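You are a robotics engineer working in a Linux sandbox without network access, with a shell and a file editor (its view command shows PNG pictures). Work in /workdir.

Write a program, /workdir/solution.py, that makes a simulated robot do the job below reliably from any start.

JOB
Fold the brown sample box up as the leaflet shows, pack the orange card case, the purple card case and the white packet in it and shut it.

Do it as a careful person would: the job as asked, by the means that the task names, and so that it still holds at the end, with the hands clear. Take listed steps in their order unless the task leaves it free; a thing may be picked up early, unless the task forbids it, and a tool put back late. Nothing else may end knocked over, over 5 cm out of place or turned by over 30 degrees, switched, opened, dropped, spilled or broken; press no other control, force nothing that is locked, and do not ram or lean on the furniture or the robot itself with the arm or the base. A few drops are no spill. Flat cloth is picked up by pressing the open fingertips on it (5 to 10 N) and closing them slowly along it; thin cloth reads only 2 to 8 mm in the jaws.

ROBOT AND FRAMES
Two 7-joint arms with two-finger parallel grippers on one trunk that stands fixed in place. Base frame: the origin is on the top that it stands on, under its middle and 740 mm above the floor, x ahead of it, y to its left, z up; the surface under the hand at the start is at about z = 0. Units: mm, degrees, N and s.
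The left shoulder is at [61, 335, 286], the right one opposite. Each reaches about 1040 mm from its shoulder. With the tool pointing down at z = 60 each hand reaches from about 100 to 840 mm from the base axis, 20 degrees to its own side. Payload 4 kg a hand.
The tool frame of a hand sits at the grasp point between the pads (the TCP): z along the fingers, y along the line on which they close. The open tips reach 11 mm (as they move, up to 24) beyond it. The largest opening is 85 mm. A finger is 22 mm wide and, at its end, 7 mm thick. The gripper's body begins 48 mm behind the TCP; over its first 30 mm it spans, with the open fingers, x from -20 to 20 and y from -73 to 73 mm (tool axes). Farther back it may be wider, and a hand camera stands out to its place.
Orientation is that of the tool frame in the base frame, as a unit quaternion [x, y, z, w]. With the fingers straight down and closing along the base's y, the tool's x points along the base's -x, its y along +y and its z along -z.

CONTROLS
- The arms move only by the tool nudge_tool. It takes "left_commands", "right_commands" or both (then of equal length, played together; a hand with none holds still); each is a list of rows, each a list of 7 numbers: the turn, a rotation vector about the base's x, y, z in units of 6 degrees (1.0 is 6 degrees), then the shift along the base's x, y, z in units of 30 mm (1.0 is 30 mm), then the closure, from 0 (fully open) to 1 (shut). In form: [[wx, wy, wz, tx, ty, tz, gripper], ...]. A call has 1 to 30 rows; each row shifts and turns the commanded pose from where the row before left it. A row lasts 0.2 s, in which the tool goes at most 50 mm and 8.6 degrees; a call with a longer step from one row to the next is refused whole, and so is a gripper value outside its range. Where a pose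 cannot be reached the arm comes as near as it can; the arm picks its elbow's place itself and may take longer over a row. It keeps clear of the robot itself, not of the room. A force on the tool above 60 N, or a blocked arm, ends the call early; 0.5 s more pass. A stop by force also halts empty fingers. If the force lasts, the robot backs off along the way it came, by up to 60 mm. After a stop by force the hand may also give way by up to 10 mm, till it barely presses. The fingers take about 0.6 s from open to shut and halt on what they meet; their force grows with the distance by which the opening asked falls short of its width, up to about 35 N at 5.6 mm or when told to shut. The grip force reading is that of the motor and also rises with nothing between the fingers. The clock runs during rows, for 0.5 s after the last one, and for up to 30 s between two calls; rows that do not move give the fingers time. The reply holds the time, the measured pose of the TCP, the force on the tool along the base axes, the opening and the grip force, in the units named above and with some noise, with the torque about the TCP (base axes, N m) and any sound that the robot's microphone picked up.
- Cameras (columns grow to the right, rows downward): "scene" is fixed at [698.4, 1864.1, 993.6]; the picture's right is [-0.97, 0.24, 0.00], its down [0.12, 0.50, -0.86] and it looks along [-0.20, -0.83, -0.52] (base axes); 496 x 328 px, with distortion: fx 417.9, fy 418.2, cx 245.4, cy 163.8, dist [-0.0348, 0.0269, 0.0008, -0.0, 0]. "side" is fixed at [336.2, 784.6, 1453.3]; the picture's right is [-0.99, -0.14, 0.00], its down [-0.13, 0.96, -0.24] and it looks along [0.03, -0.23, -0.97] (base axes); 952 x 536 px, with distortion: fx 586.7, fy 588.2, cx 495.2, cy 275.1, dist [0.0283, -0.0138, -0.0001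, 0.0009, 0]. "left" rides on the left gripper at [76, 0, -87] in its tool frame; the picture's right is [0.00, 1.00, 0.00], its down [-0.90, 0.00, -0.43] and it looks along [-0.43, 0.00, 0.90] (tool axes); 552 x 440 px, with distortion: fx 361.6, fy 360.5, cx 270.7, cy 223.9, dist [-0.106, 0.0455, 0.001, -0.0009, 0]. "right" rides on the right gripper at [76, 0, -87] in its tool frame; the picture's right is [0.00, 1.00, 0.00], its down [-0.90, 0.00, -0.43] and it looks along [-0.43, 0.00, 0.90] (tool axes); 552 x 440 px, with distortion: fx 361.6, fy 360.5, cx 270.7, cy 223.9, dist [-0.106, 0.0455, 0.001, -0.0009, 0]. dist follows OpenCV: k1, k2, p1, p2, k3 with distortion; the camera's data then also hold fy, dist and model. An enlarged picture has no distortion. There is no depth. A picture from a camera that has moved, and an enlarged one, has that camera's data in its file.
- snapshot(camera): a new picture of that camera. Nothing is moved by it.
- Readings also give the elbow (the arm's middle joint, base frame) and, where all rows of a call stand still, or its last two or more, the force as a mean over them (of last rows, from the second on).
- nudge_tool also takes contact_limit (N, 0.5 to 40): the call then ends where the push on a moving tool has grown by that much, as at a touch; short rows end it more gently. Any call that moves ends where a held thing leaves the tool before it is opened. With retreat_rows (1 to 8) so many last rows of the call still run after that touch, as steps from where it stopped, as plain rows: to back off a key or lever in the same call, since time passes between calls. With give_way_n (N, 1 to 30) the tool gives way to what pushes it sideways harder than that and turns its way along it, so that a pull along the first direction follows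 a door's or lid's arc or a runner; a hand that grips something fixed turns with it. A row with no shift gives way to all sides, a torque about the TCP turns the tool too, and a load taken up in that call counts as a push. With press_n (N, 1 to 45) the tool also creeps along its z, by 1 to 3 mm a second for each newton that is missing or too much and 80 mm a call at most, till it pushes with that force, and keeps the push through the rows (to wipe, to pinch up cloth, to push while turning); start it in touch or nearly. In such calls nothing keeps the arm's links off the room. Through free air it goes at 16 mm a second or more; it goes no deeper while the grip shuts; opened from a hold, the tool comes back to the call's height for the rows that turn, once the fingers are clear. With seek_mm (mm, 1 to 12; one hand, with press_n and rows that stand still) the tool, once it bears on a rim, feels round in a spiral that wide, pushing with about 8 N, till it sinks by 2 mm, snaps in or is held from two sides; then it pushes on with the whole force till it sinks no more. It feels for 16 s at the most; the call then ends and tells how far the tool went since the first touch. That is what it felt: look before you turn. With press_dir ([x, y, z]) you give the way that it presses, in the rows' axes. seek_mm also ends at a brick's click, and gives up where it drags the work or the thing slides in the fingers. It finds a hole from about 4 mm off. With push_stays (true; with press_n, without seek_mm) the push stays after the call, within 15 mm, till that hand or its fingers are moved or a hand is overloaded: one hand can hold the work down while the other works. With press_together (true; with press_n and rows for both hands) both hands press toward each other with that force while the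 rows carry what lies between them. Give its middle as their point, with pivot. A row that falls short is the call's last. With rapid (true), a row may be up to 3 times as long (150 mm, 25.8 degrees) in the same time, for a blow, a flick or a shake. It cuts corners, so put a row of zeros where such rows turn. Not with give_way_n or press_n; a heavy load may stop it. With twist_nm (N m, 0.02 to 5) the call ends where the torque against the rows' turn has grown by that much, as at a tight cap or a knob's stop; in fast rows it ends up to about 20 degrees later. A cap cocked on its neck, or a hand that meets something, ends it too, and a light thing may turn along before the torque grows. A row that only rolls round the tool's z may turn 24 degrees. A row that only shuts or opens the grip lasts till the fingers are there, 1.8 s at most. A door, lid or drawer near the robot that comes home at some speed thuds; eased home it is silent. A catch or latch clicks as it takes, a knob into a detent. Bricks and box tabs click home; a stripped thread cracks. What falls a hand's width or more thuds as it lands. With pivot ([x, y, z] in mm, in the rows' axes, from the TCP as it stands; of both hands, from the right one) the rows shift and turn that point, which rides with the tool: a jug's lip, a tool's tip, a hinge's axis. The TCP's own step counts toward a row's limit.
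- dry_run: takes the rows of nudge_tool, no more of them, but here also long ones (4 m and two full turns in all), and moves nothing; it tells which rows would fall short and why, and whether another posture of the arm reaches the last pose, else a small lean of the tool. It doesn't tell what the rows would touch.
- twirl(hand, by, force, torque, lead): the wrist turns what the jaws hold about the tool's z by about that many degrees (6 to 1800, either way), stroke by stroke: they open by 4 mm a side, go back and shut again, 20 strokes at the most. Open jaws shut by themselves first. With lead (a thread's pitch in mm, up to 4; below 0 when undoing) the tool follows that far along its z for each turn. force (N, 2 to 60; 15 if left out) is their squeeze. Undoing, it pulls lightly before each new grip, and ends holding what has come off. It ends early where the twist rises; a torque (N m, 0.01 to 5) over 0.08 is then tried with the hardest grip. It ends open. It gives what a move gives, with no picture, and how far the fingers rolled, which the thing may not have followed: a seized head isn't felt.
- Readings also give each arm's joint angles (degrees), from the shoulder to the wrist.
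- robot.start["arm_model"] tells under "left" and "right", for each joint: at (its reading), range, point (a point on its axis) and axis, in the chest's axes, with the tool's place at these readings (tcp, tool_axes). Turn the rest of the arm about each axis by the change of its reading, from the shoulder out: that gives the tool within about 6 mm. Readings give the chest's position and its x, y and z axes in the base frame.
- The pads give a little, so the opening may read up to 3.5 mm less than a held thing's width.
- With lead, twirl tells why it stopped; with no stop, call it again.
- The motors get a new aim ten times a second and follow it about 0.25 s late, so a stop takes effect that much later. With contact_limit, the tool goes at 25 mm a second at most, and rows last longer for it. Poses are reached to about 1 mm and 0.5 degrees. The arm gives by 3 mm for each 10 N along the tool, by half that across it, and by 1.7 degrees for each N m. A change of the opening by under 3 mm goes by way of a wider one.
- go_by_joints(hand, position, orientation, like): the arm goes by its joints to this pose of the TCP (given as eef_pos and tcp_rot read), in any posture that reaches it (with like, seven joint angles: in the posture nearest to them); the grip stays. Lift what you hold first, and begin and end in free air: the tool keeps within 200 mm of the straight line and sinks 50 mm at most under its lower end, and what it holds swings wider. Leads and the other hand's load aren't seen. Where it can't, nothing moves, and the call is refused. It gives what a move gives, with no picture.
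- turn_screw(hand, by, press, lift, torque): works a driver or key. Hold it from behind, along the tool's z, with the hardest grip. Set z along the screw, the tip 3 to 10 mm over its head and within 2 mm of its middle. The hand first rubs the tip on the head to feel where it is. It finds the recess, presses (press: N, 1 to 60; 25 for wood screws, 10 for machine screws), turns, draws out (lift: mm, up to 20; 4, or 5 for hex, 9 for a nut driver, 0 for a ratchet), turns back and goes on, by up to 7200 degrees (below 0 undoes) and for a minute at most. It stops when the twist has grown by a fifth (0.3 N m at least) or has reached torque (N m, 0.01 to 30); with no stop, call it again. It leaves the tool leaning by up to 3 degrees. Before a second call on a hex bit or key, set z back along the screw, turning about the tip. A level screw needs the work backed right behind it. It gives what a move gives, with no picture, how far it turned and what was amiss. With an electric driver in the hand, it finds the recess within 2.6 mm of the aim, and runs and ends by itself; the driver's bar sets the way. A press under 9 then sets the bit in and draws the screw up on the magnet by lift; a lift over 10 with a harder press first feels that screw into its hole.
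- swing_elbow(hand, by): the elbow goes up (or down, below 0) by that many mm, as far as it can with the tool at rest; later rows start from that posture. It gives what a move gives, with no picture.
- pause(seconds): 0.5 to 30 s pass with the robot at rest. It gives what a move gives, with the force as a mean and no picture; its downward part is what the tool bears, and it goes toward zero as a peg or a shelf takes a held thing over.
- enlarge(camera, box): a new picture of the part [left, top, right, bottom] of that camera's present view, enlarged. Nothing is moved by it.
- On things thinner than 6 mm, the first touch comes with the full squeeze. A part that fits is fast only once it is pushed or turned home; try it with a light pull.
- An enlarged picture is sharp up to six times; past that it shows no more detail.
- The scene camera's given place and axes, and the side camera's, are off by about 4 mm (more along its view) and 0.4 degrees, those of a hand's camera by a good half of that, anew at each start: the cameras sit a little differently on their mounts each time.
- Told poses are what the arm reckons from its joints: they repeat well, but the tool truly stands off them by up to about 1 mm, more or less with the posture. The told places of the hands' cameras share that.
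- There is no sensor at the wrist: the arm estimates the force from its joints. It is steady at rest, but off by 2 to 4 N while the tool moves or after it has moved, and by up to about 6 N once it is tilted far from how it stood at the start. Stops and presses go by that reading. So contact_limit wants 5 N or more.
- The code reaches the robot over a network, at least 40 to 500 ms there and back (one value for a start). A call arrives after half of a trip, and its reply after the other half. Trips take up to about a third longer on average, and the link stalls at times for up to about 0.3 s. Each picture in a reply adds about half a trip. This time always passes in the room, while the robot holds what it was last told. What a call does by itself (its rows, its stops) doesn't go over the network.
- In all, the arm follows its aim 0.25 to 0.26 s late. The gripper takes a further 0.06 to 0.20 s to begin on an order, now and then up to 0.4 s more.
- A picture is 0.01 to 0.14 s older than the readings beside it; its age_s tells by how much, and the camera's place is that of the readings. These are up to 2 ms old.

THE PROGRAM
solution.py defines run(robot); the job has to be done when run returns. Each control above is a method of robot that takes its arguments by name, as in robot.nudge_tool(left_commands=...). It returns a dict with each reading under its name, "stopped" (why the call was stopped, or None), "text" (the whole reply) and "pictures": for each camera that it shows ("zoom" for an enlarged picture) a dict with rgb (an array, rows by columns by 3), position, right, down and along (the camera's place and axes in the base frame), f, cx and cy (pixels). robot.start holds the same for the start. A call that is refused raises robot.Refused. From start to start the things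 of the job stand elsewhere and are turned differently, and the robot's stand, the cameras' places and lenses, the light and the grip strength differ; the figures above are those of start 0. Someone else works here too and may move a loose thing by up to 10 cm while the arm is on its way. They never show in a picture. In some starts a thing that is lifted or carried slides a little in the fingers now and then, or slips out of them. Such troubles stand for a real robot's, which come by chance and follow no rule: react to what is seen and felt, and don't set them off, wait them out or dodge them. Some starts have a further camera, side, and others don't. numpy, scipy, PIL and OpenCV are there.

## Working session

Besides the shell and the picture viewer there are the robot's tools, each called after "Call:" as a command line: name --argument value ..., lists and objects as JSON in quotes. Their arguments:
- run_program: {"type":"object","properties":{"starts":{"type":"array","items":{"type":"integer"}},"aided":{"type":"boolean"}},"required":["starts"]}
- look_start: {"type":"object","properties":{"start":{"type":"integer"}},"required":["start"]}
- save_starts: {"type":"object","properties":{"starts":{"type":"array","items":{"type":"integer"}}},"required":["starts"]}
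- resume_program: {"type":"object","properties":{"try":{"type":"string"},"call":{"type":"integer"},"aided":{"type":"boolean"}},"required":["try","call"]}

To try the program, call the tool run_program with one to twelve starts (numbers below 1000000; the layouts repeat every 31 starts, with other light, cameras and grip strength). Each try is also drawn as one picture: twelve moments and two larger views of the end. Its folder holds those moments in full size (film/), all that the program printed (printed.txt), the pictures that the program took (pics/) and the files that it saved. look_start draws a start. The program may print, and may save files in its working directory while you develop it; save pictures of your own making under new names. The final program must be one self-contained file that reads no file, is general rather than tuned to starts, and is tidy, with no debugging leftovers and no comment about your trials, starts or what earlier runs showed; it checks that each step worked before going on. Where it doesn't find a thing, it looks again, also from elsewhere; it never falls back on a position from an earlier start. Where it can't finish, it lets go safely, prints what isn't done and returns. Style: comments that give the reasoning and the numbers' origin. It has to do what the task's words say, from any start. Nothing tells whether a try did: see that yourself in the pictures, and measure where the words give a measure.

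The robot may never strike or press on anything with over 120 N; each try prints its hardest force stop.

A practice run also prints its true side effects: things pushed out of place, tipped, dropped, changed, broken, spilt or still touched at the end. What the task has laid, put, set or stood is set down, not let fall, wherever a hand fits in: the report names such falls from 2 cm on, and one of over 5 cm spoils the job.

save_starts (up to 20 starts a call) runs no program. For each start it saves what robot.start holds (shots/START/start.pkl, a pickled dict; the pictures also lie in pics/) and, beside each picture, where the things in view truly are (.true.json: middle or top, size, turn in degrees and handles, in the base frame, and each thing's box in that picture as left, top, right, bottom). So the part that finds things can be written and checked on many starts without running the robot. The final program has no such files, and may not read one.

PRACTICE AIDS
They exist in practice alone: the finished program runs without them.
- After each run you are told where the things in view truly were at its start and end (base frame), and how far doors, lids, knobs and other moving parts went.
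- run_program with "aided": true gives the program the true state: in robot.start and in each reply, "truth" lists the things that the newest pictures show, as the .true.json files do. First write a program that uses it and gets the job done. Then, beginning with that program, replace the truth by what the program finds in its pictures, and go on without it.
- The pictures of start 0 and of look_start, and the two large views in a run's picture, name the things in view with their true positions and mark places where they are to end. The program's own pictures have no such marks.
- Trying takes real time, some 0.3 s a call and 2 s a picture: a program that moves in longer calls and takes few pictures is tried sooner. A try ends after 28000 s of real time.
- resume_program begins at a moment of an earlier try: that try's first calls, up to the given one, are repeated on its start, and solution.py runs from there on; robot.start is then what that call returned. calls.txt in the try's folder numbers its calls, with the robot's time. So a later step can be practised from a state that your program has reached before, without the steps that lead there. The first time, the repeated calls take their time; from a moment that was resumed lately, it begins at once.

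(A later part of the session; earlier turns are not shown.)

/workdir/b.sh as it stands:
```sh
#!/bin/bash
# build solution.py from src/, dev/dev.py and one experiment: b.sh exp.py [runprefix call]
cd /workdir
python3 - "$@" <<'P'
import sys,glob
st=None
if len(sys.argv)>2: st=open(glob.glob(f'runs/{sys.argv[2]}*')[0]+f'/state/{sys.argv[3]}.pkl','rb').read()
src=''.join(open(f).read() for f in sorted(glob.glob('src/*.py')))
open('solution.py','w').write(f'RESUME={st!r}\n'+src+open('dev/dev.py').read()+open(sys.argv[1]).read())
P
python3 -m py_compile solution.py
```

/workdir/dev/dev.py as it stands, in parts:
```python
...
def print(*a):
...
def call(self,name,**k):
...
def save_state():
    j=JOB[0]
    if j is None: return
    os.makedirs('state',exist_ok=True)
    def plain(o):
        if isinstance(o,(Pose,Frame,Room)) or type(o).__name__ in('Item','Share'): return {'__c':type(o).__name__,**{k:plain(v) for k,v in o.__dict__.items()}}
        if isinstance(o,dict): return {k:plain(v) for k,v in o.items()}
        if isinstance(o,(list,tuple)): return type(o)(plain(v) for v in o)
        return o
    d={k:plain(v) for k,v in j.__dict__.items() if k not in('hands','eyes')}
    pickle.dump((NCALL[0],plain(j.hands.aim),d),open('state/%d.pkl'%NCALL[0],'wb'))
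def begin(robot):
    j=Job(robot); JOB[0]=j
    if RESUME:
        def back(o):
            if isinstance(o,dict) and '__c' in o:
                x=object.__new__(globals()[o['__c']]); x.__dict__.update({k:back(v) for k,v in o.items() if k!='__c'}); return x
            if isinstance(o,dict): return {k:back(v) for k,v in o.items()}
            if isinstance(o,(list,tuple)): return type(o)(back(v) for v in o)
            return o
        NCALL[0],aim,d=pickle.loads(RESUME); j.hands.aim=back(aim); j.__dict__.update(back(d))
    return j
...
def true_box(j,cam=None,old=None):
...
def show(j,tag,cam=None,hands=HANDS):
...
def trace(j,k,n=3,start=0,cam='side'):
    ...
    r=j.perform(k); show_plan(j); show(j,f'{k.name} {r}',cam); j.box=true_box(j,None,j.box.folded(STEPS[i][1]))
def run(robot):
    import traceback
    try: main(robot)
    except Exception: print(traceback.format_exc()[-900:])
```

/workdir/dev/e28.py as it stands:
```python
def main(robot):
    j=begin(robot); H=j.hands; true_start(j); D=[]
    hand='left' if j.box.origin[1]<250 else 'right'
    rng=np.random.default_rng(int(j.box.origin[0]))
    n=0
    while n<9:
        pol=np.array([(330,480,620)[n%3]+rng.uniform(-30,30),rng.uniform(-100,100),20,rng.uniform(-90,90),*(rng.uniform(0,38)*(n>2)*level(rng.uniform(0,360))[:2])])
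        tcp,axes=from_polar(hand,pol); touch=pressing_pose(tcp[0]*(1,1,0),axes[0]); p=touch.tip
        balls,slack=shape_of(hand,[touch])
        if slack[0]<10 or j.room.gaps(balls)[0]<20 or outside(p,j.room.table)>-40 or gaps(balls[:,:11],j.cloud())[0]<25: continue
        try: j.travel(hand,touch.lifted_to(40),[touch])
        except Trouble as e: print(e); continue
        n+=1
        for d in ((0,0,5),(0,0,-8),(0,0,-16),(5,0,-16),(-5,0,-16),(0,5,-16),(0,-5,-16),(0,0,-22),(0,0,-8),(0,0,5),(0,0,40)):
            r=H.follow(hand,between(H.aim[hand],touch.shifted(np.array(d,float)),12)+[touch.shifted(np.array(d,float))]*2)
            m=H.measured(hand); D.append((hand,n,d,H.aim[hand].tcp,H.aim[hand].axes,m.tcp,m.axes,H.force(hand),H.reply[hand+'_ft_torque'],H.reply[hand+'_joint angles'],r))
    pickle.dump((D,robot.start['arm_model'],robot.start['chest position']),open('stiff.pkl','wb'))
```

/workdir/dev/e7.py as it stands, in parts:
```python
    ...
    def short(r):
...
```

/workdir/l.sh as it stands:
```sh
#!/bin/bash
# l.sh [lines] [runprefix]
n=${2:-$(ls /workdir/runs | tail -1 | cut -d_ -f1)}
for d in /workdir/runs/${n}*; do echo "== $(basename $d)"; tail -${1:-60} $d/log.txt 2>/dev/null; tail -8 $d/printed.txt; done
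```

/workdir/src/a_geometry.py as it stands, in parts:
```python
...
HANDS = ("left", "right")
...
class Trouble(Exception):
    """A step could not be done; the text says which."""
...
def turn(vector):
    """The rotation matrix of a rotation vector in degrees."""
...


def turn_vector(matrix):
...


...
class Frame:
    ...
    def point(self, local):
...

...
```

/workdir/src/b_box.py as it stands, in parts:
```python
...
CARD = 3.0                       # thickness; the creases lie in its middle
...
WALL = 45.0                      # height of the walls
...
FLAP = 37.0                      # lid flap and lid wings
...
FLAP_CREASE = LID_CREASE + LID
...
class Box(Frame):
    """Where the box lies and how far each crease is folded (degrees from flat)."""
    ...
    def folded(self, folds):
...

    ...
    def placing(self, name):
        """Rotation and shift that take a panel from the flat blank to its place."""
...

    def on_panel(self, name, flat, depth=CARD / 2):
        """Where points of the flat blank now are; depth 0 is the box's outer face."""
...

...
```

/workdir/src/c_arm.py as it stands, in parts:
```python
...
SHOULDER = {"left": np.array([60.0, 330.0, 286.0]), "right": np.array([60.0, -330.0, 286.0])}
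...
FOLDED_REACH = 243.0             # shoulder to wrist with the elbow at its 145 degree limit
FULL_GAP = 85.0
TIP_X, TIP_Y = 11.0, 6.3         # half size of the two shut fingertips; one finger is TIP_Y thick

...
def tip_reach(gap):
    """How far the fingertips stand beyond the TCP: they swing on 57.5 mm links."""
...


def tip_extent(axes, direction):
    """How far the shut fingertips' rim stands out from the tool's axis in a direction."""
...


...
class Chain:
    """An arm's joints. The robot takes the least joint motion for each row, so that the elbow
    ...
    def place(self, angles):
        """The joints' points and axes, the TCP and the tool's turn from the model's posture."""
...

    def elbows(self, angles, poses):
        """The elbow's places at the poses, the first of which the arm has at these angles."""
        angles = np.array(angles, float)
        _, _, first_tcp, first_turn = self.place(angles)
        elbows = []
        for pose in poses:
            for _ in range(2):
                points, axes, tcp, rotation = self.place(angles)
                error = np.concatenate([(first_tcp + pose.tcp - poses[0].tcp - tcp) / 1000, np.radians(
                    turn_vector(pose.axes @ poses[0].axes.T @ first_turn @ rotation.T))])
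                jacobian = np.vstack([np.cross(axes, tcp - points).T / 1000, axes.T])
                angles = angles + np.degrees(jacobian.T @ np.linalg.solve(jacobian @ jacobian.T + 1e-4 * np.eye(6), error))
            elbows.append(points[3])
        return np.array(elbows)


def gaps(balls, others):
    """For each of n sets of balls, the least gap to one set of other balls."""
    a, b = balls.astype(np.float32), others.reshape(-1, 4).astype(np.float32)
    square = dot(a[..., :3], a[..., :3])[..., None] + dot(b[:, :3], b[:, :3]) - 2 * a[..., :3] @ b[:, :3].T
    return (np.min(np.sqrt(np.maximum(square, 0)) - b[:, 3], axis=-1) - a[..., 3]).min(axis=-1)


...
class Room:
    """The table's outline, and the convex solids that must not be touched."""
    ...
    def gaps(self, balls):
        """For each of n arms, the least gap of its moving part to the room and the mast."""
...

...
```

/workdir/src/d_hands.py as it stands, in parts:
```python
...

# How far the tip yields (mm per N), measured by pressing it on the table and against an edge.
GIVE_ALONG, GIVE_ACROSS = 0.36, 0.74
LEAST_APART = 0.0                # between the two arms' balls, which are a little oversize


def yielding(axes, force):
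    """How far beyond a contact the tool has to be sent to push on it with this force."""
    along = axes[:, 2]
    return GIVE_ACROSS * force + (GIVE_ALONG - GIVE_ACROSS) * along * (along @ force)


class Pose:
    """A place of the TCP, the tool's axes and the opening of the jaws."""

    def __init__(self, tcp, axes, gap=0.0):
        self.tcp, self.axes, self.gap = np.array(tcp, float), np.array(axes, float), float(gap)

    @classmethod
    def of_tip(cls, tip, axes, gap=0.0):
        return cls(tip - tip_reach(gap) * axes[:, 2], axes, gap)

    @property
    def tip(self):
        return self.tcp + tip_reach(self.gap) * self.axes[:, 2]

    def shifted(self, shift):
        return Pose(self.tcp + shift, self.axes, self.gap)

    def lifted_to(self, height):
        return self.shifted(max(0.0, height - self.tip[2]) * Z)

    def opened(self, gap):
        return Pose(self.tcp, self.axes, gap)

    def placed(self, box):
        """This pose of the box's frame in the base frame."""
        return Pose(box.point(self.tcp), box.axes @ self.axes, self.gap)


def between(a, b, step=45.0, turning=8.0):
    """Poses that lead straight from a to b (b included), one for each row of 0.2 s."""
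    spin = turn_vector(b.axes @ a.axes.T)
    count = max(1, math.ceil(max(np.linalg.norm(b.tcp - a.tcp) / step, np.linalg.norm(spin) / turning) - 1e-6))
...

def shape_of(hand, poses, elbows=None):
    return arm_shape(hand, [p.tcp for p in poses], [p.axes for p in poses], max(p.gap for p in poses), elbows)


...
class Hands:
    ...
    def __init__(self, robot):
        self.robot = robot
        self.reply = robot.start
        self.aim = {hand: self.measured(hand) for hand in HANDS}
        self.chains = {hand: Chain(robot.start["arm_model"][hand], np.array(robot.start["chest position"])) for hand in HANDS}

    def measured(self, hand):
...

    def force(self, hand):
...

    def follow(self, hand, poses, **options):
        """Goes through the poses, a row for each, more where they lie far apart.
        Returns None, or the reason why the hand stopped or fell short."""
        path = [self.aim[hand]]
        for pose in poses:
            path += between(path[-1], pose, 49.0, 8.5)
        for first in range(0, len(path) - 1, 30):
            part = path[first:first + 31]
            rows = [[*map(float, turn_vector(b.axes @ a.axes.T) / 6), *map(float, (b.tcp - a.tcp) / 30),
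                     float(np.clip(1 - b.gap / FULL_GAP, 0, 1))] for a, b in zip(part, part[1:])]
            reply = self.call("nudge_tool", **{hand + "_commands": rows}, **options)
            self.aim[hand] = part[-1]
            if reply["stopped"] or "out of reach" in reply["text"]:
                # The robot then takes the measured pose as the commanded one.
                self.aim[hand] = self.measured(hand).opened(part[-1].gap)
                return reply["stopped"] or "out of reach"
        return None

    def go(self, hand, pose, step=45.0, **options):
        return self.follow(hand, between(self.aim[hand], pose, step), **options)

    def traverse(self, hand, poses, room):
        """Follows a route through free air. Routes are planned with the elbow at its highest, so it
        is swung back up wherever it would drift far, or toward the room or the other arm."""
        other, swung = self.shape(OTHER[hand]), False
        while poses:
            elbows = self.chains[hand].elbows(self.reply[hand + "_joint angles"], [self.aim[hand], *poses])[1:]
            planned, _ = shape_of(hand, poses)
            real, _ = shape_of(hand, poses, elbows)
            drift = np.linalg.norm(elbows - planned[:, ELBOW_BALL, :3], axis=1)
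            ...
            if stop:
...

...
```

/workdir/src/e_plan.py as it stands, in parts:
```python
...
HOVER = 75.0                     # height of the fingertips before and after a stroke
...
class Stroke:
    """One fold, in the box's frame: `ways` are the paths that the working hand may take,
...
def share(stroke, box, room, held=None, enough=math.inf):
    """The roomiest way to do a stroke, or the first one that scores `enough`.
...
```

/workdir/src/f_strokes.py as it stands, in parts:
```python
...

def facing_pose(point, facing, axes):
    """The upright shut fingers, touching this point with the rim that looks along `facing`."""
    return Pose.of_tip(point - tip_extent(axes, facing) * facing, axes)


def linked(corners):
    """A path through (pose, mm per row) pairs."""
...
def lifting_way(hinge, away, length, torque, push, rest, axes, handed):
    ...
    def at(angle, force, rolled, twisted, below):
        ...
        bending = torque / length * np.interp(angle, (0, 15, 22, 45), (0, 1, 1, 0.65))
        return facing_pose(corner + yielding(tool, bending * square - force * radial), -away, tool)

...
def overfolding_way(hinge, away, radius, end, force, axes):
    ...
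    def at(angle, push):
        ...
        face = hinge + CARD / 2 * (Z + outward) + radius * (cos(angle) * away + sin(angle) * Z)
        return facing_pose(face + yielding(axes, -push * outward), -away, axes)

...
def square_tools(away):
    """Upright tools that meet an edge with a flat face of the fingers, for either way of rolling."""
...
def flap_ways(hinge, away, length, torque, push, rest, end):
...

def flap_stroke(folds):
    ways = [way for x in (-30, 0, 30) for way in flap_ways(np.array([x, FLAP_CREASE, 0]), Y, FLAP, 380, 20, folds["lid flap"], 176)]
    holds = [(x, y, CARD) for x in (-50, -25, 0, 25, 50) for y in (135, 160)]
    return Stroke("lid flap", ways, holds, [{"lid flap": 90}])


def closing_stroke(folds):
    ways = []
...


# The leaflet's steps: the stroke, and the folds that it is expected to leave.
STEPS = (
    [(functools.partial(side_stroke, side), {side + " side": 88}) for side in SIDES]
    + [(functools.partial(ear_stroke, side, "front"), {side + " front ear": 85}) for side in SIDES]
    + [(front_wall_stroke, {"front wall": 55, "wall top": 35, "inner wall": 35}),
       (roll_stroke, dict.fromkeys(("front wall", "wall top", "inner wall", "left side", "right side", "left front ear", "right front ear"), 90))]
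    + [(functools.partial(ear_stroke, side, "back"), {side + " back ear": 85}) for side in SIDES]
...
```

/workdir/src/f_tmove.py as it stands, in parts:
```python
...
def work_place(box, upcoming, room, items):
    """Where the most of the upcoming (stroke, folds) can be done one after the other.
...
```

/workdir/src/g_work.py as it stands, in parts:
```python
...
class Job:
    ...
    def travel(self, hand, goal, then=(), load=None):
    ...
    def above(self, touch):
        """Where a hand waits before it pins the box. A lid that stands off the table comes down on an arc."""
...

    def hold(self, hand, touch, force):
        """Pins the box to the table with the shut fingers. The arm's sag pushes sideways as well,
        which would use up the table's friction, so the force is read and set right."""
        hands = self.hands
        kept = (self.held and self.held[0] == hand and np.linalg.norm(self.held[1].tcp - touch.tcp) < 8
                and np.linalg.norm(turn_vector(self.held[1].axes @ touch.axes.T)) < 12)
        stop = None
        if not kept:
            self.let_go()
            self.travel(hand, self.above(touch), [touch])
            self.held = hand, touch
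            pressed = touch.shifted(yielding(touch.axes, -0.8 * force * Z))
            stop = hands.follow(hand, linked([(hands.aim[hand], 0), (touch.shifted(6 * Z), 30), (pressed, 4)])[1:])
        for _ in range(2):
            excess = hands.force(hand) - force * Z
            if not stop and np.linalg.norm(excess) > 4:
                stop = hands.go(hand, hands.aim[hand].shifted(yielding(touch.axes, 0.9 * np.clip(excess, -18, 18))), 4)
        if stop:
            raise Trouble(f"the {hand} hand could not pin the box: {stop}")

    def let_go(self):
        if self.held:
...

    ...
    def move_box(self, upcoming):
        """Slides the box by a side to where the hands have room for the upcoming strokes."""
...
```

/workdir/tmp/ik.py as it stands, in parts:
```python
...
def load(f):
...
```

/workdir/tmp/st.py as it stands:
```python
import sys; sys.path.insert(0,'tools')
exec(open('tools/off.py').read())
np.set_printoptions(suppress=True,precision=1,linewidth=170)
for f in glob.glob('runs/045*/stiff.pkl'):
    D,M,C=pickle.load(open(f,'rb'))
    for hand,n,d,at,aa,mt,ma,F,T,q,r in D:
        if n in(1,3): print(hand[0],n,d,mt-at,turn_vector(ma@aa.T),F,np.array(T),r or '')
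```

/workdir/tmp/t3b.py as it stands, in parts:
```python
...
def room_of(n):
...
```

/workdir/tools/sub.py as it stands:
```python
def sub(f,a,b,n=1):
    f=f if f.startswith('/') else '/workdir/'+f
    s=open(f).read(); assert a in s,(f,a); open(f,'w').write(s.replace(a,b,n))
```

```bash
cd /workdir && python3 - <<'P'
import sys; sys.path.insert(0,'tools')
from sub import sub
sub('dev/dev.py','''def run(robot):
    import traceback
''','''def watchdog(limit):
    import threading,sys,traceback
    me=threading.get_ident()
    def bark():
        print('WATCHDOG',''.join(traceback.format_stack(sys._current_frames()[me])[-4:])); os._exit(3)
    t=threading.Timer(limit,bark); t.daemon=True; t.start()
def run(robot):
    import traceback
    watchdog(globals().get('LIMIT',900))
''')
sub('dev/e28.py','''    while n<9:
        pol=np.array([(330,480,620)[n%3]+rng.uniform(-30,30),''','''    for _ in range(1500):
        if n==7: break
        pol=np.array([rng.uniform(300,680),''')
sub('dev/e28.py','(n>2)','(n>1)')
sub('dev/e28.py',"hand='left' if j.box.origin[1]<250 else 'right'","hand='right'")
P
./b.sh dev/e28.py && cat > tmp/dry.py <<'E'
import sys; sys.path.insert(0,'tools')
exec(open('tools/off.py').read())
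R=pickle.load(open('tmp/rooms.pkl','rb')); print(type(R), list(R)[:3] if isinstance(R,dict) else len(R))
E
cat tmp/t3b.py | head -20; cat tmp/t5.py
```

```text
import sys; sys.path.insert(0,'/workdir/tools')
from off import *
R=pickle.load(open('/workdir/tmp/rooms.pkl','rb'))
def room_of(n):
    T,wall,leaf,_,it=R[n]
    return Room(T,[-wall[None]+(0,0,0,10),leaf])
from t3b import *
for n in map(int,sys.argv[1:]):
    room=room_of(n); B=Box(*POSES[str(n)]); items=[Item(k,*c,y) for k,(c,y) in R[n][4].items()]
    sc=[share(STEPS[i][0](B.folds),B,room).score for i in(0,1)]; first=int(np.argmax(sc))
    B=B.folded(STEPS[first][1]); order=[1-first]+list(range(2,len(STEPS))); out=f'{n} first {first} {np.round(sc)}'
    while order:
        folds=dict(B.folds); U=[]
        for i in order: U.append((STEPS[i][0](folds),dict(folds))); folds.update(STEPS[i][1])
        s=share(U[0][0],B,room).score
        if s<ROOMY or 'move' not in out:
            t=time.time(); f=work_place(B,U,room,items)
            if f is None: out+=' NO PLACE'; break
            out+=f"\n   move {f[0].origin[:2].round()} {f[0].yaw:.0f} by {f[1][0]} ({time.time()-t:.0f}s)"
            P=sliding(B,f[0],f[1][2],8)
            for it in list(items):
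                if in_the_way(it,P,10) or in_the_way(it,[f[0]],45):
                    p=max((parking_place(it,h,room,P,[o for o in items if o is not it]) for h in HANDS),key=lambda p:p[0])
                    out+=' park' if p[1] else ' NOPARK'
                    if p[1]: items[items.index(it)]=p[1]
            B=f[0]; s=share(U[0][0],B,room).score
        out+=' %d'%s; B=B.folded(STEPS[order.pop(0)][1])
    print(out,flush=True)
```

Call:
run_program --starts '[0,26]' --aided true

```text
start 0: the program ran to its end; ended at 139 s after 89 calls; force stops 0; side effects: none; picture: runs/046_start0/film.png
truly, at the start (base frame, mm): brown sample box middle [246.0, 448.0, 2.0], turned -115.0 degrees; orange card case middle [462.0, 703.0, 9.0], turned 139.0 degrees; brown sample box inside top [247.0, 447.0, 3.0], turned -115.0 degrees; purple card case middle [647.0, 402.0, 9.0], turned -30.0 degrees; white packet middle [598.0, 247.0, 10.0], turned -86.0 degrees; leaflet middle [349.0, -71.0, 133.0], turned -148.0 degrees; brown sample box left lid wing middle [471.0, 492.0, 2.0], turned to 0.0 degrees (shut 90.0, open 0.0); brown sample box lid middle [412.0, 371.0, 2.0], turned to -0.0 degrees (shut 90.0, open 0.0); brown sample box left back ear middle [391.0, 540.0, 2.0], turned to 0.0 degrees (shut 90.0, open 0.0); brown sample box back wall middle [331.0, 409.0, 2.0], turned to -0.0 degrees (shut 90.0, open 0.0); brown sample box lid flap middle [489.0, 336.0, 2.0], turned to 0.0 degrees (shut 90.0, open 0.0); brown sample box left side middle [306.0, 579.0, 2.0], turned to 0.0 degrees (shut 90.0, open 0.0); brown sample box right lid wing middle [358.0, 248.0, 2.0], turned to 0.0 degrees (shut 90.0, open 0.0); brown sample box right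 back ear middle [270.0, 278.0, 2.0], turned to 0.0 degrees (shut 90.0, open 0.0); brown sample box left front ear middle [218.0, 619.0, 2.0], turned to -0.0 degrees (shut 90.0, open 0.0); brown sample box front wall middle [160.0, 488.0, 2.0], turned to -0.0 degrees (shut 90.0, open 0.0)
truly, at the end (base frame, mm): brown sample box middle [246.0, 448.0, 2.0], turned -115.0 degrees; orange card case middle [462.0, 703.0, 9.0], turned 139.0 degrees; brown sample box inside top [247.0, 447.0, 3.0], turned -115.0 degrees; purple card case middle [647.0, 402.0, 9.0], turned -30.0 degrees; white packet middle [598.0, 247.0, 10.0], turned -86.0 degrees; brown sample box right back ear middle [270.0, 278.0, 2.0], turned to 0.0 degrees (shut 90.0, open 0.0); brown sample box right side middle [185.0, 317.0, 2.0], turned to 0.0 degrees (shut 90.0, open 0.0); leaflet middle [349.0, -71.0, 133.0], turned -148.0 degrees; brown sample box right lid wing middle [358.0, 248.0, 2.0], turned to 0.0 degrees (shut 90.0, open 0.0); brown sample box left lid wing middle [471.0, 492.0, 2.0], turned to 0.0 degrees (shut 90.0, open 0.0); brown sample box right front ear middle [97.0, 358.0, 2.0], turned to -0.0 degrees (shut 90.0, open 0.0); brown sample box lid middle [412.0, 371.0, 2.0], turned to -0.0 degrees (shut 90.0, open 0.0); brown sample box left back ear middle [391.0, 540.0, 2.0], turned to 0.0 degrees (shut 90.0, open 0.0); brown sample box back wall middle [331.0, 409.0, 2.0], turned to -0.0 degrees (shut 90.0, open 0.0); brown sample box lid flap middle [489.0, 336.0, 2.0], turned to 0.0 degrees (shut 90.0, open 0.0); brown sample box left side middle [306.0, 579.0, 2.0], turned to 0.0 degrees (shut 90.0, open 0.0)
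truly, parts that move: brown sample box left lid wing turns from 90 (shut) to 0 (open) degrees: 0 at the start, 0 to 0 on the way, 0 at the end; brown sample box lid turns from 90 (shut) to 0 (open) degrees: -0 at the start, -0 to -0 on the way, -0 at the end; brown sample box left back ear turns from 90 (shut) to 0 (open) degrees: 0 at the start, 0 to 0 on the way, 0 at the end; brown sample box back wall turns from 90 (shut) to 0 (open) degrees: -0 at the start, -0 to -0 on the way, -0 at the end; brown sample box lid flap turns from 90 (shut) to 0 (open) degrees: 0 at the start, 0 to 0 on the way, 0 at the end; brown sample box left side turns from 90 (shut) to 0 (open) degrees: 0 at the start, 0 to 0 on the way, 0 at the end; brown sample box right lid wing turns from 90 (shut) to 0 (open) degrees: 0 at the start, 0 to 0 on the way, 0 at the end; brown sample box right back ear turns from 90 (shut) to 0 (open) degrees: 0 at the start, 0 to 0 on the way, 0 at the end

start 26: the program ran to its end; ended at 152 s after 93 calls; force stops 0; side effects: none; picture: runs/046_start26/film.png
truly, at the start (base frame, mm): brown sample box middle [218.0, 77.0, 2.0], turned 172.0 degrees; orange card case middle [474.0, -4.0, 9.0], turned -36.0 degrees; brown sample box inside top [218.0, 75.0, 3.0], turned 172.0 degrees; purple card case middle [364.0, -264.0, 9.0], turned -152.0 degrees; white packet middle [483.0, -217.0, 10.0], turned -101.0 degrees; brown sample box left front ear middle [374.0, 152.0, 2.0], turned to -0.0 degrees (shut 90.0, open 0.0); brown sample box left side middle [361.0, 56.0, 2.0], turned to 0.0 degrees (shut 90.0, open 0.0); brown sample box left back ear middle [347.0, -36.0, 2.0], turned to 0.0 degrees (shut 90.0, open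 0.0); brown sample box front wall middle [231.0, 170.0, 2.0], turned to -0.0 degrees (shut 90.0, open 0.0); brown sample box wall top middle [235.0, 196.0, 2.0], turned to -0.0 degrees (shut 90.0, open 0.0); brown sample box inner wall middle [239.0, 221.0, 2.0], turned to -0.0 degrees (shut 90.0, open 0.0); brown sample box left lid wing middle [324.0, -127.0, 2.0], turned to 0.0 degrees (shut 90.0, open 0.0); brown sample box back wall middle [204.0, -16.0, 2.0], turned to -0.0 degrees (shut 90.0, open 0.0); brown sample box lid flap middle [179.0, -188.0, 2.0], turned to 0.0 degrees (shut 90.0, open 0.0); brown sample box lid middle [191.0, -104.0, 2.0], turned to -0.0 degrees (shut 90.0, open 0.0); brown sample box right front ear middle [89.0, 194.0, 2.0], turned to -0.0 degrees (shut 90.0, open 0.0)
truly, at the end (base frame, mm): brown sample box middle [218.0, 77.0, 2.0], turned 172.0 degrees; orange card case middle [474.0, -4.0, 9.0], turned -36.0 degrees; brown sample box inside top [218.0, 75.0, 3.0], turned 172.0 degrees; purple card case middle [364.0, -264.0, 9.0], turned -152.0 degrees; white packet middle [483.0, -217.0, 10.0], turned -101.0 degrees; brown sample box inner wall middle [239.0, 221.0, 2.0], turned to -0.0 degrees (shut 90.0, open 0.0); brown sample box wall top middle [235.0, 196.0, 2.0], turned to -0.0 degrees (shut 90.0, open 0.0); brown sample box front wall middle [231.0, 170.0, 2.0], turned to -0.0 degrees (shut 90.0, open 0.0); brown sample box right front ear middle [89.0, 194.0, 2.0], turned to -0.0 degrees (shut 90.0, open 0.0); brown sample box left front ear middle [374.0, 152.0, 2.0], turned to -0.0 degrees (shut 90.0, open 0.0); brown sample box right side middle [75.0, 98.0, 2.0], turned to 0.0 degrees (shut 90.0, open 0.0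); brown sample box left side middle [361.0, 56.0, 2.0], turned to 0.0 degrees (shut 90.0, open 0.0); brown sample box back wall middle [204.0, -16.0, 2.0], turned to -0.0 degrees (shut 90.0, open 0.0); brown sample box left back ear middle [347.0, -36.0, 2.0], turned to 0.0 degrees (shut 90.0, open 0.0); brown sample box right back ear middle [62.0, 5.0, 2.0], turned to 0.0 degrees (shut 90.0, open 0.0); brown sample box left lid wing middle [324.0, -127.0, 2.0], turned to 0.0 degrees (shut 90.0, open 0.0)
truly, parts that move: brown sample box left front ear turns from 90 (shut) to 0 (open) degrees: -0 at the start, -0 to -0 on the way, -0 at the end; brown sample box left side turns from 90 (shut) to 0 (open) degrees: 0 at the start, 0 to 0 on the way, 0 at the end; brown sample box left back ear turns from 90 (shut) to 0 (open) degrees: 0 at the start, 0 to 0 on the way, 0 at the end; brown sample box front wall turns from 90 (shut) to 0 (open) degrees: -0 at the start, -0 to -0 on the way, -0 at the end; brown sample box wall top turns from 90 (shut) to 0 (open) degrees: -0 at the start, -0 to -0 on the way, -0 at the end; brown sample box inner wall turns from 90 (shut) to 0 (open) degrees: -0 at the start, -0 to -0 on the way, -0 at the end; brown sample box left lid wing turns from 90 (shut) to 0 (open) degrees: 0 at the start, 0 to 0 on the way, 0 at the end; brown sample box back wall turns from 90 (shut) to 0 (open) degrees: -0 at the start, -0 to -0 on the way, -0 at the end
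```

```bash
cd /workdir && ./l.sh 20 | cut -c1-200; sed -i 's/045/046/' tmp/st.py; python3 tmp/st.py
```

```text
== 046_start0
== 046_start26
no place to take the left hand out of the way
r 1 (0, 0, 5) [-0.  -0.1 -0.2] [-0.3  0.  -0.1] [ 0.6 -0.6  0.7] [0.3 0.3 0.1] 
r 1 (0, 0, -8) [-0.1 -0.   8. ] [-0.3  0.  -0.1] [-5.2 -2.5 16.5] [0.2 0.2 0.2] 
r 1 (0, 0, -16) [-0.1 -0.  15.9] [-0.3  0.  -0.1] [-10.1  -5.8  31.3] [0.2 0.3 0.2] 
r 1 (5, 0, -16) [-3.5  0.9 16. ] [-0.3  0.2  0. ] [-16.8  -6.1  32.5] [0.  0.1 0.1] 
r 1 (-5, 0, -16) [ 6.2  0.8 16.1] [-0.  -0.5 -0.1] [-2.  -5.7 26.5] [0.4 0.1 0.2] 
r 1 (0, 5, -16) [ 1.5 -3.9 16. ] [-0.8  0.  -0.1] [ -9.5 -14.1  30.7] [0.2 0.1 0.2] 
r 1 (0, -5, -16) [ 1.4  5.7 16.1] [ 0.2 -0.1  0.1] [-7.7 -1.  28. ] [0.6 0.2 0. ] 
r 1 (0, 0, -22) [ 1.4  0.9 22. ] [-0.2 -0.1  0.1] [-10.6  -9.2  39.5] [0.3 0.4 0.2] 
r 1 (0, 0, -8) [1.4 0.9 8.1] [-0.2 -0.1  0.1] [-2.3 -4.3 14.7] [0.3 0.2 0.1] 
r 1 (0, 0, 5) [-0.2  0.4 -0.7] [-0.3  0.  -0.1] [-0.5 -0.3  0.1] [ 0.1  0.1 -0.1] 
r 1 (0, 0, 40) [-0.2  0.2  0.2] [-0.3  0.  -0.1] [ 0.9 -0.8  0.5] [ 0.3  0.2 -0.1] 
r 3 (0, 0, 5) [-0.1  0.   0.1] [-0.2  0.1  0. ] [-0.4 -1.2  1.1] [0.3 0.  0.1] 
r 3 (0, 0, -8) [-0.2  0.1  7.6] [-0.3 -0.1 -0.1] [-5.3  0.4 18.1] [ 0.2 -0.   0. ] 
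r 3 (0, 0, -16) [-0.2  0.1 15.6] [-0.2 -0.2 -0.1] [-10.9   1.3  33.5] [0.2 0.1 0.1] 
r 3 (5, 0, -16) [-3.2 -0.1 15.7] [-0.2  0.1 -0.2] [-16.5   1.6  33.8] [ 0.1  0.1 -0. ] 
r 3 (-5, 0, -16) [ 6.5 -0.2 15.7] [-0.  -0.8 -0.1] [ 1.8 -0.7 27.9] [0.3 0.2 0.1] 
r 3 (0, 5, -16) [ 1.7 -5.  15.7] [-0.5 -0.3 -0.2] [-7.4 -5.9 31.4] [0.2 0.3 0.2] 
r 3 (0, -5, -16) [ 1.6  4.7 15.7] [ 0.2 -0.5  0. ] [-8.1  5.8 32.3] [0.5 0.1 0. ] 
r 3 (0, 0, -22) [ 1.7 -0.2 21.6] [-0.1 -0.4  0. ] [-11.7   0.4  43.9] [0.4 0.3 0.1] 
r 3 (0, 0, -8) [ 1.7 -0.1  7.7] [-0.1 -0.4  0. ] [-2.8 -0.8 16.8] [0.2 0.  0.1] 
r 3 (0, 0, 5) [0.5 0.9 0.1] [-0.2  0.1  0. ] [-0.5 -1.2  1.1] [ 0.3  0.  -0.1] 
r 3 (0, 0, 40) [-0.2  0.2  0.1] [-0.2  0.1  0. ] [ 0.8 -0.9  1.1] [ 0.3  0.1 -0.1] 
r 1 (0, 0, 5) [-0.6 -1.1 -0.5] [ 0.   0.  -0.2] [ 0.6 -1.8 -0.4] [0.3 0.1 0.1] 
r 1 (0, 0, -8) [-0.5  0.1  8.4] [ 0.1  0.  -0.2] [-1.5 -6.2 18.2] [0.1 0.1 0.2] 
r 1 (0, 0, -16) [-0.5  0.1 16.4] [ 0.2  0.1 -0.3] [ -3.8 -11.   34. ] [-0.1  0.1  0.2] 
r 1 (5, 0, -16) [-5.4  0.1 16.4] [ 0.2  0.3 -0.3] [-11.1 -12.6  35.3] [-0.1  0.1  0.1] 
r 1 (-5, 0, -16) [ 4.5  0.1 16.4] [ 0.  -0.1 -0.3] [ 3.  -9.8 33.1] [-0.3  0.1  0.3] 
r 1 (0, 5, -16) [-0.5 -4.6 16.4] [-0.5 -0.  -0.4] [ -4.2 -19.3  37.2] [-0.1  0.   0.2] 
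r 1 (0, -5, -16) [-0.4  5.  16.4] [ 0.6  0.3 -0.2] [-2.5 -4.3 31.3] [0.  0.4 0.1] 
r 1 (0, 0, -22) [-0.4  0.2 22.4] [ 0.3  0.2 -0.2] [ -4.7 -13.9  45.5] [-0.2  0.3  0.2] 
r 1 (0, 0, -8) [-0.5  0.2  8.4] [ 0.1  0.  -0.3] [-1.3 -4.7 17.1] [-0.1  0.2  0.2] 
r 1 (0, 0, 5) [-0.5 -0.7 -0.7] [ 0.   0.  -0.3] [ 2.2 -2.  -1.3] [0.3 0.3 0.1] 
r 1 (0, 0, 40) [-0.  -0.2  0.1] [ 0.   0.  -0.3] [ 0.4 -1.4 -0.4] [0.3 0.1 0.1] 
r 3 (0, 0, 5) [-0.4  0.1  0.6] [-0.1 -0.   0. ] [-0.7 -1.6 -0.1] [ 0.2 -0.   0.1] 
r 3 (0, 0, -8) [0.1 0.5 7.2] [-0.2  0.   0. ] [-3.8 -4.6 13.2] [-0.1 -0.   0.2] 
r 3 (0, 0, -16) [ 0.2  0.6 15. ] [-0.4  0.2  0. ] [-5.9 -8.9 27.7] [-0.2  0.1  0.2] 
r 3 (5, 0, -16) [-4.5  0.7 14.9] [-0.5  0.9  0.2] [-11.5 -10.3  30.5] [-0.2  0.4  0.1] 
r 3 (-5, 0, -16) [ 4.9  0.6 15.1] [-0.2 -0.4 -0. ] [-0.5 -8.  27.4] [-0.1 -0.1  0.2] 
r 3 (0, 5, -16) [ 0.3 -4.  15. ] [-1.2  0.3 -0. ] [ -6.4 -16.3  31. ] [-0.3  0.1  0.2] 
r 3 (0, -5, -16) [ 0.1  5.3 15.1] [ 0.4 -0.1  0.2] [-2.7 -1.1 26.1] [0.2 0.1 0.1] 
r 3 (0, 0, -22) [ 0.3  0.8 20.9] [-0.6  0.3  0. ] [ -6.7 -12.2  39.2] [-0.1  0.2  0.2] 
r 3 (0, 0, -8) [0.1 0.7 7.2] [-0.3  0.1  0.1] [-3.5 -5.2 13.3] [ 0.  -0.   0.2] 
r 3 (0, 0, 5) [0.1 0.7 0.5] [-0.1 -0.   0. ] [-0.7  0.2 -0.7] [ 0.  -0.1  0.1] 
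r 3 (0, 0, 40) [-0.2  0.4  0.4] [-0.1 -0.   0. ] [-1.  -1.4  0.9] [ 0.3 -0.1  0.1] 
```

```bash
cd /workdir && cat > tmp/st.py <<'E'
import sys; sys.path.insert(0,'tools')
exec(open('tools/off.py').read())
from scipy.optimize import least_squares
np.set_printoptions(suppress=True,precision=2,linewidth=170)
S=[]
for f in glob.glob('runs/046*/stiff.pkl'):
    D,M,C=pickle.load(open(f,'rb')); base={}
    for hand,n,d,at,aa,mt,ma,F,T,q,r in D:
        if d==(0,0,5) and n not in base: base[n]=(mt-at,turn_vector(ma@aa.T),F)
        if d[2]<0 and not r:
            ch=Chain(M[hand],np.array(C)); P,A,p,R=ch.place(np.array(q)); tip=p+23.4*ma[:,2]
            S.append((np.cross(A,p-P).T/1000,np.cross(A,tip-P).T/1000,A.T,mt-at-base[n][0],turn_vector(ma@aa.T)-base[n][1],F,ma,np.hypot(*(mt-SHOULDER[hand])[:2]),n,d))
def K(x,s):
    J,Jt,A,_,_,_,ma=s[:7]; c=x[[0,0,0,0,1,1,1]] if len(x)==4 else x[:7]
    z=ma[:,2]
    return 1000*(J*c)@Jt.T+x[-2]*np.eye(3)+(x[-1]-x[-2])*np.outer(z,z)
for x0 in ([1e-3]*2+[.1,.1],[1e-3]*7+[.1,.1]):
    r=least_squares(lambda x:np.concatenate([np.linalg.solve(K(x,s),s[3])-s[5] for s in S]),x0,x_scale=x0,bounds=(0,10))
    print(1/r.x[:-2],r.x[-2:],'rms N',np.sqrt(np.mean(r.fun**2)))
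r0=np.concatenate([np.linalg.solve(K(np.array([0,0,.74,.36]),s),s[3])-s[5] for s in S]); print('old',np.sqrt(np.mean(r0**2)))
for s in S:
    if s[9]==(0,0,-16): print(round(s[7]),round(np.degrees(np.arccos(-s[6][2,2]))),s[3],s[5],np.linalg.solve(K(r.x,s),s[3]),s[4])
E
python3 tmp/st.py
```

```text
[889.73 516.14] [0.08 0.28] rms N 1.1640841534304192
[753.06 934.9  989.1  718.87 335.23 428.46   0.1 ] [0.03 0.29] rms N 1.1160074479438746
old 10.919130134436967
534 0 [-0.1  0.1 16.1] [-10.1  -5.8  31.3] [-10.74  -6.16  30.46] [0. 0. 0.]
614 0 [ 0.5  0.1 16.1] [-12.  -4.  28.] [-12.03  -3.11  26.18] [-0.09  0.08  0.  ]
495 0 [-0.1  0.1 15.5] [-10.9   1.3  33.5] [-11.48   2.1   31.71] [ 0.01 -0.36 -0.11]
498 14 [-0.1 -0.1 15.2] [-10.3   5.6  32. ] [-9.86  4.57 30.9 ] [-0.09 -0.24  0.03]
645 3 [ 0.7  0.2 15.9] [-11.7   0.2  24.4] [-12.11   0.36  24.27] [-0.36  0.2  -0.01]
473 33 [ 0.1 -0.1 16.2] [-7.7  4.9 34.4] [-8.78  4.85 34.7 ] [-0.02  0.36  0.02]
647 10 [ 0.2  0.  15.1] [ -2.2 -11.3  24.6] [ -3.15 -12.7   23.84] [0.09 0.46 0.07]
488 0 [ 0.1  1.2 16.9] [ -3.8 -11.   34. ] [ -3.6  -10.    33.93] [ 0.22  0.06 -0.11]
517 0 [-0.1 -0.2 16. ] [ -2.4 -12.3  30.9] [ -1.68 -12.43  31.7 ] [0. 0. 0.]
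532 29 [ 0.6  0.5 14.4] [-5.9 -8.9 27.7] [-4.44 -8.24 27.54] [-0.3   0.26  0.01]
328 36 [ 0.1  0.4 14.4] [-0.6 -4.  38.6] [-0.84 -3.73 37.41] [-0.73  0.03 -0.01]
490 14 [ 0.  -0.1 15.4] [ -1.5 -10.   31.5] [ -2.08 -10.68  31.78] [-0.22 -0.29 -0.16]
580 19 [-0.1  0.  15.2] [-4.6 -9.8 24.3] [ -4.86 -10.99  26.48] [ 0.18 -0.45  0.04]
445 29 [ 0.   0.3 16.1] [-2.8 -9.8 33.5] [-2.28 -8.76 35.74] [-0.25 -0.12 -0.06]
```

```bash
cd /workdir && python3 - <<'P'
import sys,re; sys.path.insert(0,'tools')
from sub import sub
s=open('src/c_arm.py').read()
a=s.index('    def elbows(self, angles, poses):'); b=s.index('def gaps(balls, others):')
s=s[:a]+'''    def rehearse(self, angles, poses):
        """The joints' points and axes at each pose; the arm has the first pose at these angles."""
        angles = np.array(angles, float)
        _, _, first_tcp, first_turn = self.place(angles)
        postures = []
        for pose in poses:
            for _ in range(2):
                points, axes, tcp, rotation = self.place(angles)
                error = np.concatenate([(first_tcp + pose.tcp - poses[0].tcp - tcp) / 1000, np.radians(
                    turn_vector(pose.axes @ poses[0].axes.T @ first_turn @ rotation.T))])
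                jacobian = np.vstack([np.cross(axes, tcp - points).T / 1000, axes.T])
                angles = angles + np.degrees(jacobian.T @ np.linalg.solve(jacobian @ jacobian.T + 1e-4 * np.eye(6), error))
            postures.append((points, axes))
        return postures


def yielding(posture, pose):
    """How far beyond a contact the tool has to be sent to give it the pose's push."""
    levers = np.cross(posture[1], pose.tip - posture[0])
    along = pose.axes[:, 2]
    return (levers @ pose.push / JOINT_STIFFNESS) @ levers + GIVE_ACROSS * pose.push + (GIVE_ALONG - GIVE_ACROSS) * along * (along @ pose.push)


'''+s[b:]
s=s.replace('''FULL_GAP = 85.0
''','''# N mm per radian, and mm per N for the tool itself: fitted to presses on the table in many postures.
JOINT_STIFFNESS = np.array([890e3] * 4 + [516e3] * 3)
GIVE_ALONG, GIVE_ACROSS = 0.28, 0.08
FULL_GAP = 85.0
''')
open('src/c_arm.py','w').write(s)
s=open('src/d_hands.py').read()
a=s.index('# How far the tip yields'); b=s.index('def shape_of')
s=s[:a]+'''LEAST_APART = 0.0                # between the two arms' balls, which are a little oversize
NO_PUSH = np.zeros(3)


class Pose:
    """A place of the TCP, the tool's axes, the opening of the jaws and the force that the tips exert."""

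    push = NO_PUSH

    def __init__(self, tcp, axes, gap=0.0, push=NO_PUSH):
        self.tcp, self.axes, self.gap, self.push = np.array(tcp, float), np.array(axes, float), float(gap), np.array(push, float)

    @classmethod
    def of_tip(cls, tip, axes, gap=0.0, push=NO_PUSH):
        return cls(tip - tip_reach(gap) * axes[:, 2], axes, gap, push)

    @property
    def tip(self):
        return self.tcp + tip_reach(self.gap) * self.axes[:, 2]

    def shifted(self, shift):
        return Pose(self.tcp + shift, self.axes, self.gap)

    def lifted_to(self, height):
        return self.shifted(max(0.0, height - self.tip[2]) * Z)

    def opened(self, gap):
        return Pose(self.tcp, self.axes, gap)

    def pushing(self, push):
        return Pose(self.tcp, self.axes, self.gap, push)

    def placed(self, box):
        """This pose of the box's frame in the base frame."""
        return Pose(box.point(self.tcp), box.axes @ self.axes, self.gap, box.axes @ self.push)


def between(a, b, step=45.0, turning=8.0):
    """Poses that lead straight from a to b (b included), one for each row of 0.2 s."""
    spin = turn_vector(b.axes @ a.axes.T)
    length = np.linalg.norm(b.tcp - a.tcp) + 0.6 * np.linalg.norm(b.push - a.push)      # an arm gives by about 0.6 mm per N
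    count = max(1, math.ceil(max(length / step, np.linalg.norm(spin) / turning) - 1e-6))
    return [Pose(a.tcp + (b.tcp - a.tcp) * t, turn(spin * t) @ a.axes, a.gap + (b.gap - a.gap) * t, a.push + (b.push - a.push) * t)
            for t in np.arange(1, count + 1) / count]


'''+s[b:]
a=s.index('    def follow(self'); b=s.index('    def go(self')
s=s[:a]+'''    def follow(self, hand, poses, **options):
        """Goes through the poses, a row for each, more where they lie far apart.
        Returns None, or the reason why the hand stopped or fell short."""
        leads = [NO_PUSH] * len(poses)
        if any(pose.push.any() for pose in poses):
            postures = self.chains[hand].rehearse(self.reply[hand + "_joint angles"], [self.aim[hand], *poses])[1:]
            leads = list(map(yielding, postures, poses))
        path = [self.aim[hand].shifted(self.lead[hand])]
        for pose, lead in zip(poses, leads):
            path += between(path[-1], pose.shifted(lead), 49.0, 8.5)
        for first in range(0, len(path) - 1, 30):
            part = path[first:first + 31]
            rows = [[*map(float, turn_vector(b.axes @ a.axes.T) / 6), *map(float, (b.tcp - a.tcp) / 30),
                     float(np.clip(1 - b.gap / FULL_GAP, 0, 1))] for a, b in zip(part, part[1:])]
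            reply = self.call("nudge_tool", **{hand + "_commands": rows}, **options)
            if reply["stopped"] or "out of reach" in reply["text"]:
                # The robot then takes the measured pose as the commanded one.
                self.aim[hand], self.lead[hand] = self.measured(hand).opened(part[-1].gap), NO_PUSH
                return reply["stopped"] or "out of reach"
        if poses:
            self.aim[hand], self.lead[hand] = poses[-1], leads[-1]
        return None

'''+s[b:]
s=s.replace('''        self.chains =''','''        self.lead = dict.fromkeys(HANDS, NO_PUSH)       # how far beyond its aim a pushing hand is sent
        self.chains =''')
s=s.replace('''            elbows = self.chains[hand].elbows(self.reply[hand + "_joint angles"], [self.aim[hand], *poses])[1:]
''','''            postures = self.chains[hand].rehearse(self.reply[hand + "_joint angles"], [self.aim[hand], *poses])[1:]
            elbows = np.array([points[3] for points, _ in postures])
''')
open('src/d_hands.py','w').write(s)

sub('src/f_strokes.py','''def facing_pose(point, facing, axes):
    """The upright shut fingers, touching this point with the rim that looks along `facing`."""
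    return Pose.of_tip(point - tip_extent(axes, facing) * facing, axes)''','''def facing_pose(point, facing, axes, push=NO_PUSH):
    """The upright shut fingers, touching this point with the rim that looks along `facing`."""
    return Pose.of_tip(point - tip_extent(axes, facing) * facing, axes, push=push)''')
sub('src/f_strokes.py','facing_pose(corner + yielding(tool, bending * square - force * radial), -away, tool)','facing_pose(corner, -away, tool, bending * square - force * radial)')
sub('src/f_strokes.py','facing_pose(face + yielding(axes, -push * outward), -away, axes)','facing_pose(face, -away, axes, -push * outward)')
s=open('src/g_work.py').read()
a=s.index('    def hold(self'); b=s.index('    def let_go')
s=s[:a]+'''    def hold(self, hand, touch, force):
        """Pins the box to the table with the shut fingers, and sets the force right by its reading."""
        hands = self.hands
        kept = (self.held and self.held[0] == hand and np.linalg.norm(self.held[1].tcp - touch.tcp) < 8
                and np.linalg.norm(turn_vector(self.held[1].axes @ touch.axes.T)) < 12)
        if kept:
            touch = self.held[1]
            stop = hands.go(hand, touch.pushing(-force * Z), 5)
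        else:
            self.let_go()
            self.travel(hand, self.above(touch), [touch])
            self.held = hand, touch
            stop = hands.follow(hand, linked([(hands.aim[hand], 0), (touch.shifted(6 * Z), 25), (touch.pushing(-force * Z), 6)])[1:])
        excess = hands.force(hand) - force * Z
        if not stop and np.linalg.norm(excess) > 6:
            stop = hands.go(hand, touch.pushing(np.clip(0.8 * excess, -12, 12) - force * Z), 5)
        if stop:
            raise Trouble(f"the {hand} hand could not pin the box: {stop}")

'''+s[b:]
open('src/g_work.py','w').write(s)
s=open('src/f_strokes.py').read()
s=s.replace('''    ways = [way for x in (-30, 0, 30) for way in flap_ways(np.array([x, FLAP_CREASE, 0]), Y, FLAP, 380, 20, folds["lid flap"], 176)]
    holds = [(x, y, CARD) for x in (-50, -25, 0, 25, 50) for y in (135, 160)]
    return Stroke("lid flap", ways, holds, [{"lid flap": 90}])''','''    ways = flap_ways(np.array([0, FLAP_CREASE, 0]), Y, FLAP, 330, 17, folds["lid flap"], FLAP_END[0])
    holds = [(x, y, CARD) for x in (-15, 0, 15) for y in (132, 150)]
    return Stroke("lid flap", ways, holds, [{"lid flap": 90}], press=44)''')
s=s.replace('def flap_stroke','FLAP_END=[176]\ndef flap_stroke')
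open('src/f_strokes.py','w').write(s)
sub('dev/dev.py','(NCALL[0],plain(j.hands.aim),d)','(NCALL[0],plain(j.hands.aim),{**d,"__lead":j.hands.lead})')
sub('dev/dev.py','j.hands.aim=back(aim); ','j.hands.aim=back(aim); j.hands.lead=d.pop("__lead",j.hands.lead); ')
P
cat > dev/e29.py <<'E'
def main(robot):
    j=begin(robot); H=j.hands; j.box=true_box(j,'side',j.box)
    k=STEPS[11][0](j.box.folds); trace(j,k,4,20); show(j,'end','side'); j.box=true_box(j,None,j.box)
    j.let_go(); show(j,'free','side')
E
./b.sh dev/e29.py 043_start26 257 && cat > tmp/t6.py <<'E'
from t3b import *
room=room_of(26); B=Box(430.2,-90.8,175,{'back wall':11,'lid':4,'left lid wing':89,'right lid wing':89,**dict.fromkeys(("front wall", "wall top", "inner wall", "left side", "right side", "left front ear", "right front ear","left back ear","right back ear"), 90)})
p=share(flap_stroke(B.folds),B,room); print(p.score,p.worker)
E
cd tmp && timeout 100 python3 t6.py
```

```text
0.0 None
```

```bash
cd /workdir && cat >> tmp/t6.py <<'E'
t=time.time(); f=work_place(B,[(flap_stroke(B.folds),B.folds)],room,[]); print(time.time()-t, f and (f[0].origin,f[0].yaw,share(flap_stroke(B.folds),f[0],room).score))
k=flap_stroke(B.folds)
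for yaw in range(0,360,45):
    print(yaw,[round(share(k,B.at(*(np.array([x,0,0])-turn(yaw*Z)@(0,200,0))[:2],yaw),Room(room.table,[])).score) for x in (300,400,500,600)])
E
cd tmp && timeout 300 python3 t6.py
```

```text
0.0 None
0.6329007148742676 (array([ 447.89947705, -121.357669  ,    0.        ]), np.float64(-171.64803426989948), np.float64(30.04665541955288))
0 [19, 24, 28, 28]
45 [27, 17, 27, 27]
90 [0, 23, 27, 22]
135 [27, 17, 27, 27]
180 [19, 24, 28, 28]
225 [32, 29, 27, 25]
270 [28, 30, 28, 0]
315 [32, 29, 27, 25]
```

```bash
cd /workdir && cat > dev/e29.py <<'E'
def main(robot):
    j=begin(robot); H=j.hands; j.box=true_box(j,'side',j.box)
    j.move_box([(flap_stroke(j.box.folds),j.box.folds),(closing_stroke(j.box.folded({'lid flap':100}).folds),j.box.folded({'lid flap':100}).folds)]); show(j,'moved','side');  j.box=true_box(j,None,j.box)
    k=STEPS[11][0](j.box.folds); trace(j,k,4,20); show(j,'end','side'); j.box=true_box(j,None,j.box)
    j.let_go(); show(j,'free','side')
E
python3 - <<'P'
s=open('/workdir/src/f_strokes.py').read()
a=s.index('def closing_stroke'); b=s.index("# The leaflet's steps")
s=s[:a]+'''def behind_lid(wall, lid, axes, x=0.0):
    """The upright fingers on the lid's outer face, 13 mm from its end, or with their flank
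    on that end while the lid still leans back over them."""
    box = Box(0, 0, 0, {"back wall": wall, "lid": lid})
    end, inside = box.on_panel("lid", [(x, FLAP_CREASE + 1), (x, FLAP_CREASE - 12)], 0)
    push = 2.0 * box.placing("lid")[0][:, 2]
    return facing_pose(end - 13 * Z if wall + lid < 90 else inside, -Y, axes, push)


def raising_way(folds, axes):
    wall, lid = folds["back wall"], folds["lid"]
    touch = behind_lid(wall, lid, axes).pushing(NO_PUSH)
    beside = touch.shifted(16 * Y)
    way = linked([(beside.lifted_to(HOVER + 45), 0), (beside, 25), (touch, 6)])
    return way + [behind_lid(angle, np.interp(angle, (wall, wall + 12), (lid, lid + 6)), axes) for angle in np.linspace(wall, 90, 18)[1:]]


def closing_stroke(folds):
    ways = [raising_way(folds, axes) + [behind_lid(90, angle, axes) for angle in np.arange(15, 51, 5)] for axes, _ in square_tools(Y)[::2]]
    holds = [(x, -69, WALL + CARD) for x in (-30, 0, 30)]
    return Stroke("lid", ways, holds, [{"back wall": 90, "lid": angle} for angle in (25, 50)], press=22)


'''+s[b:]
open('/workdir/src/f_strokes.py','w').write(s)
P
./b.sh dev/e29.py 043_start26 257 && echo ok
```

```text
ok
```

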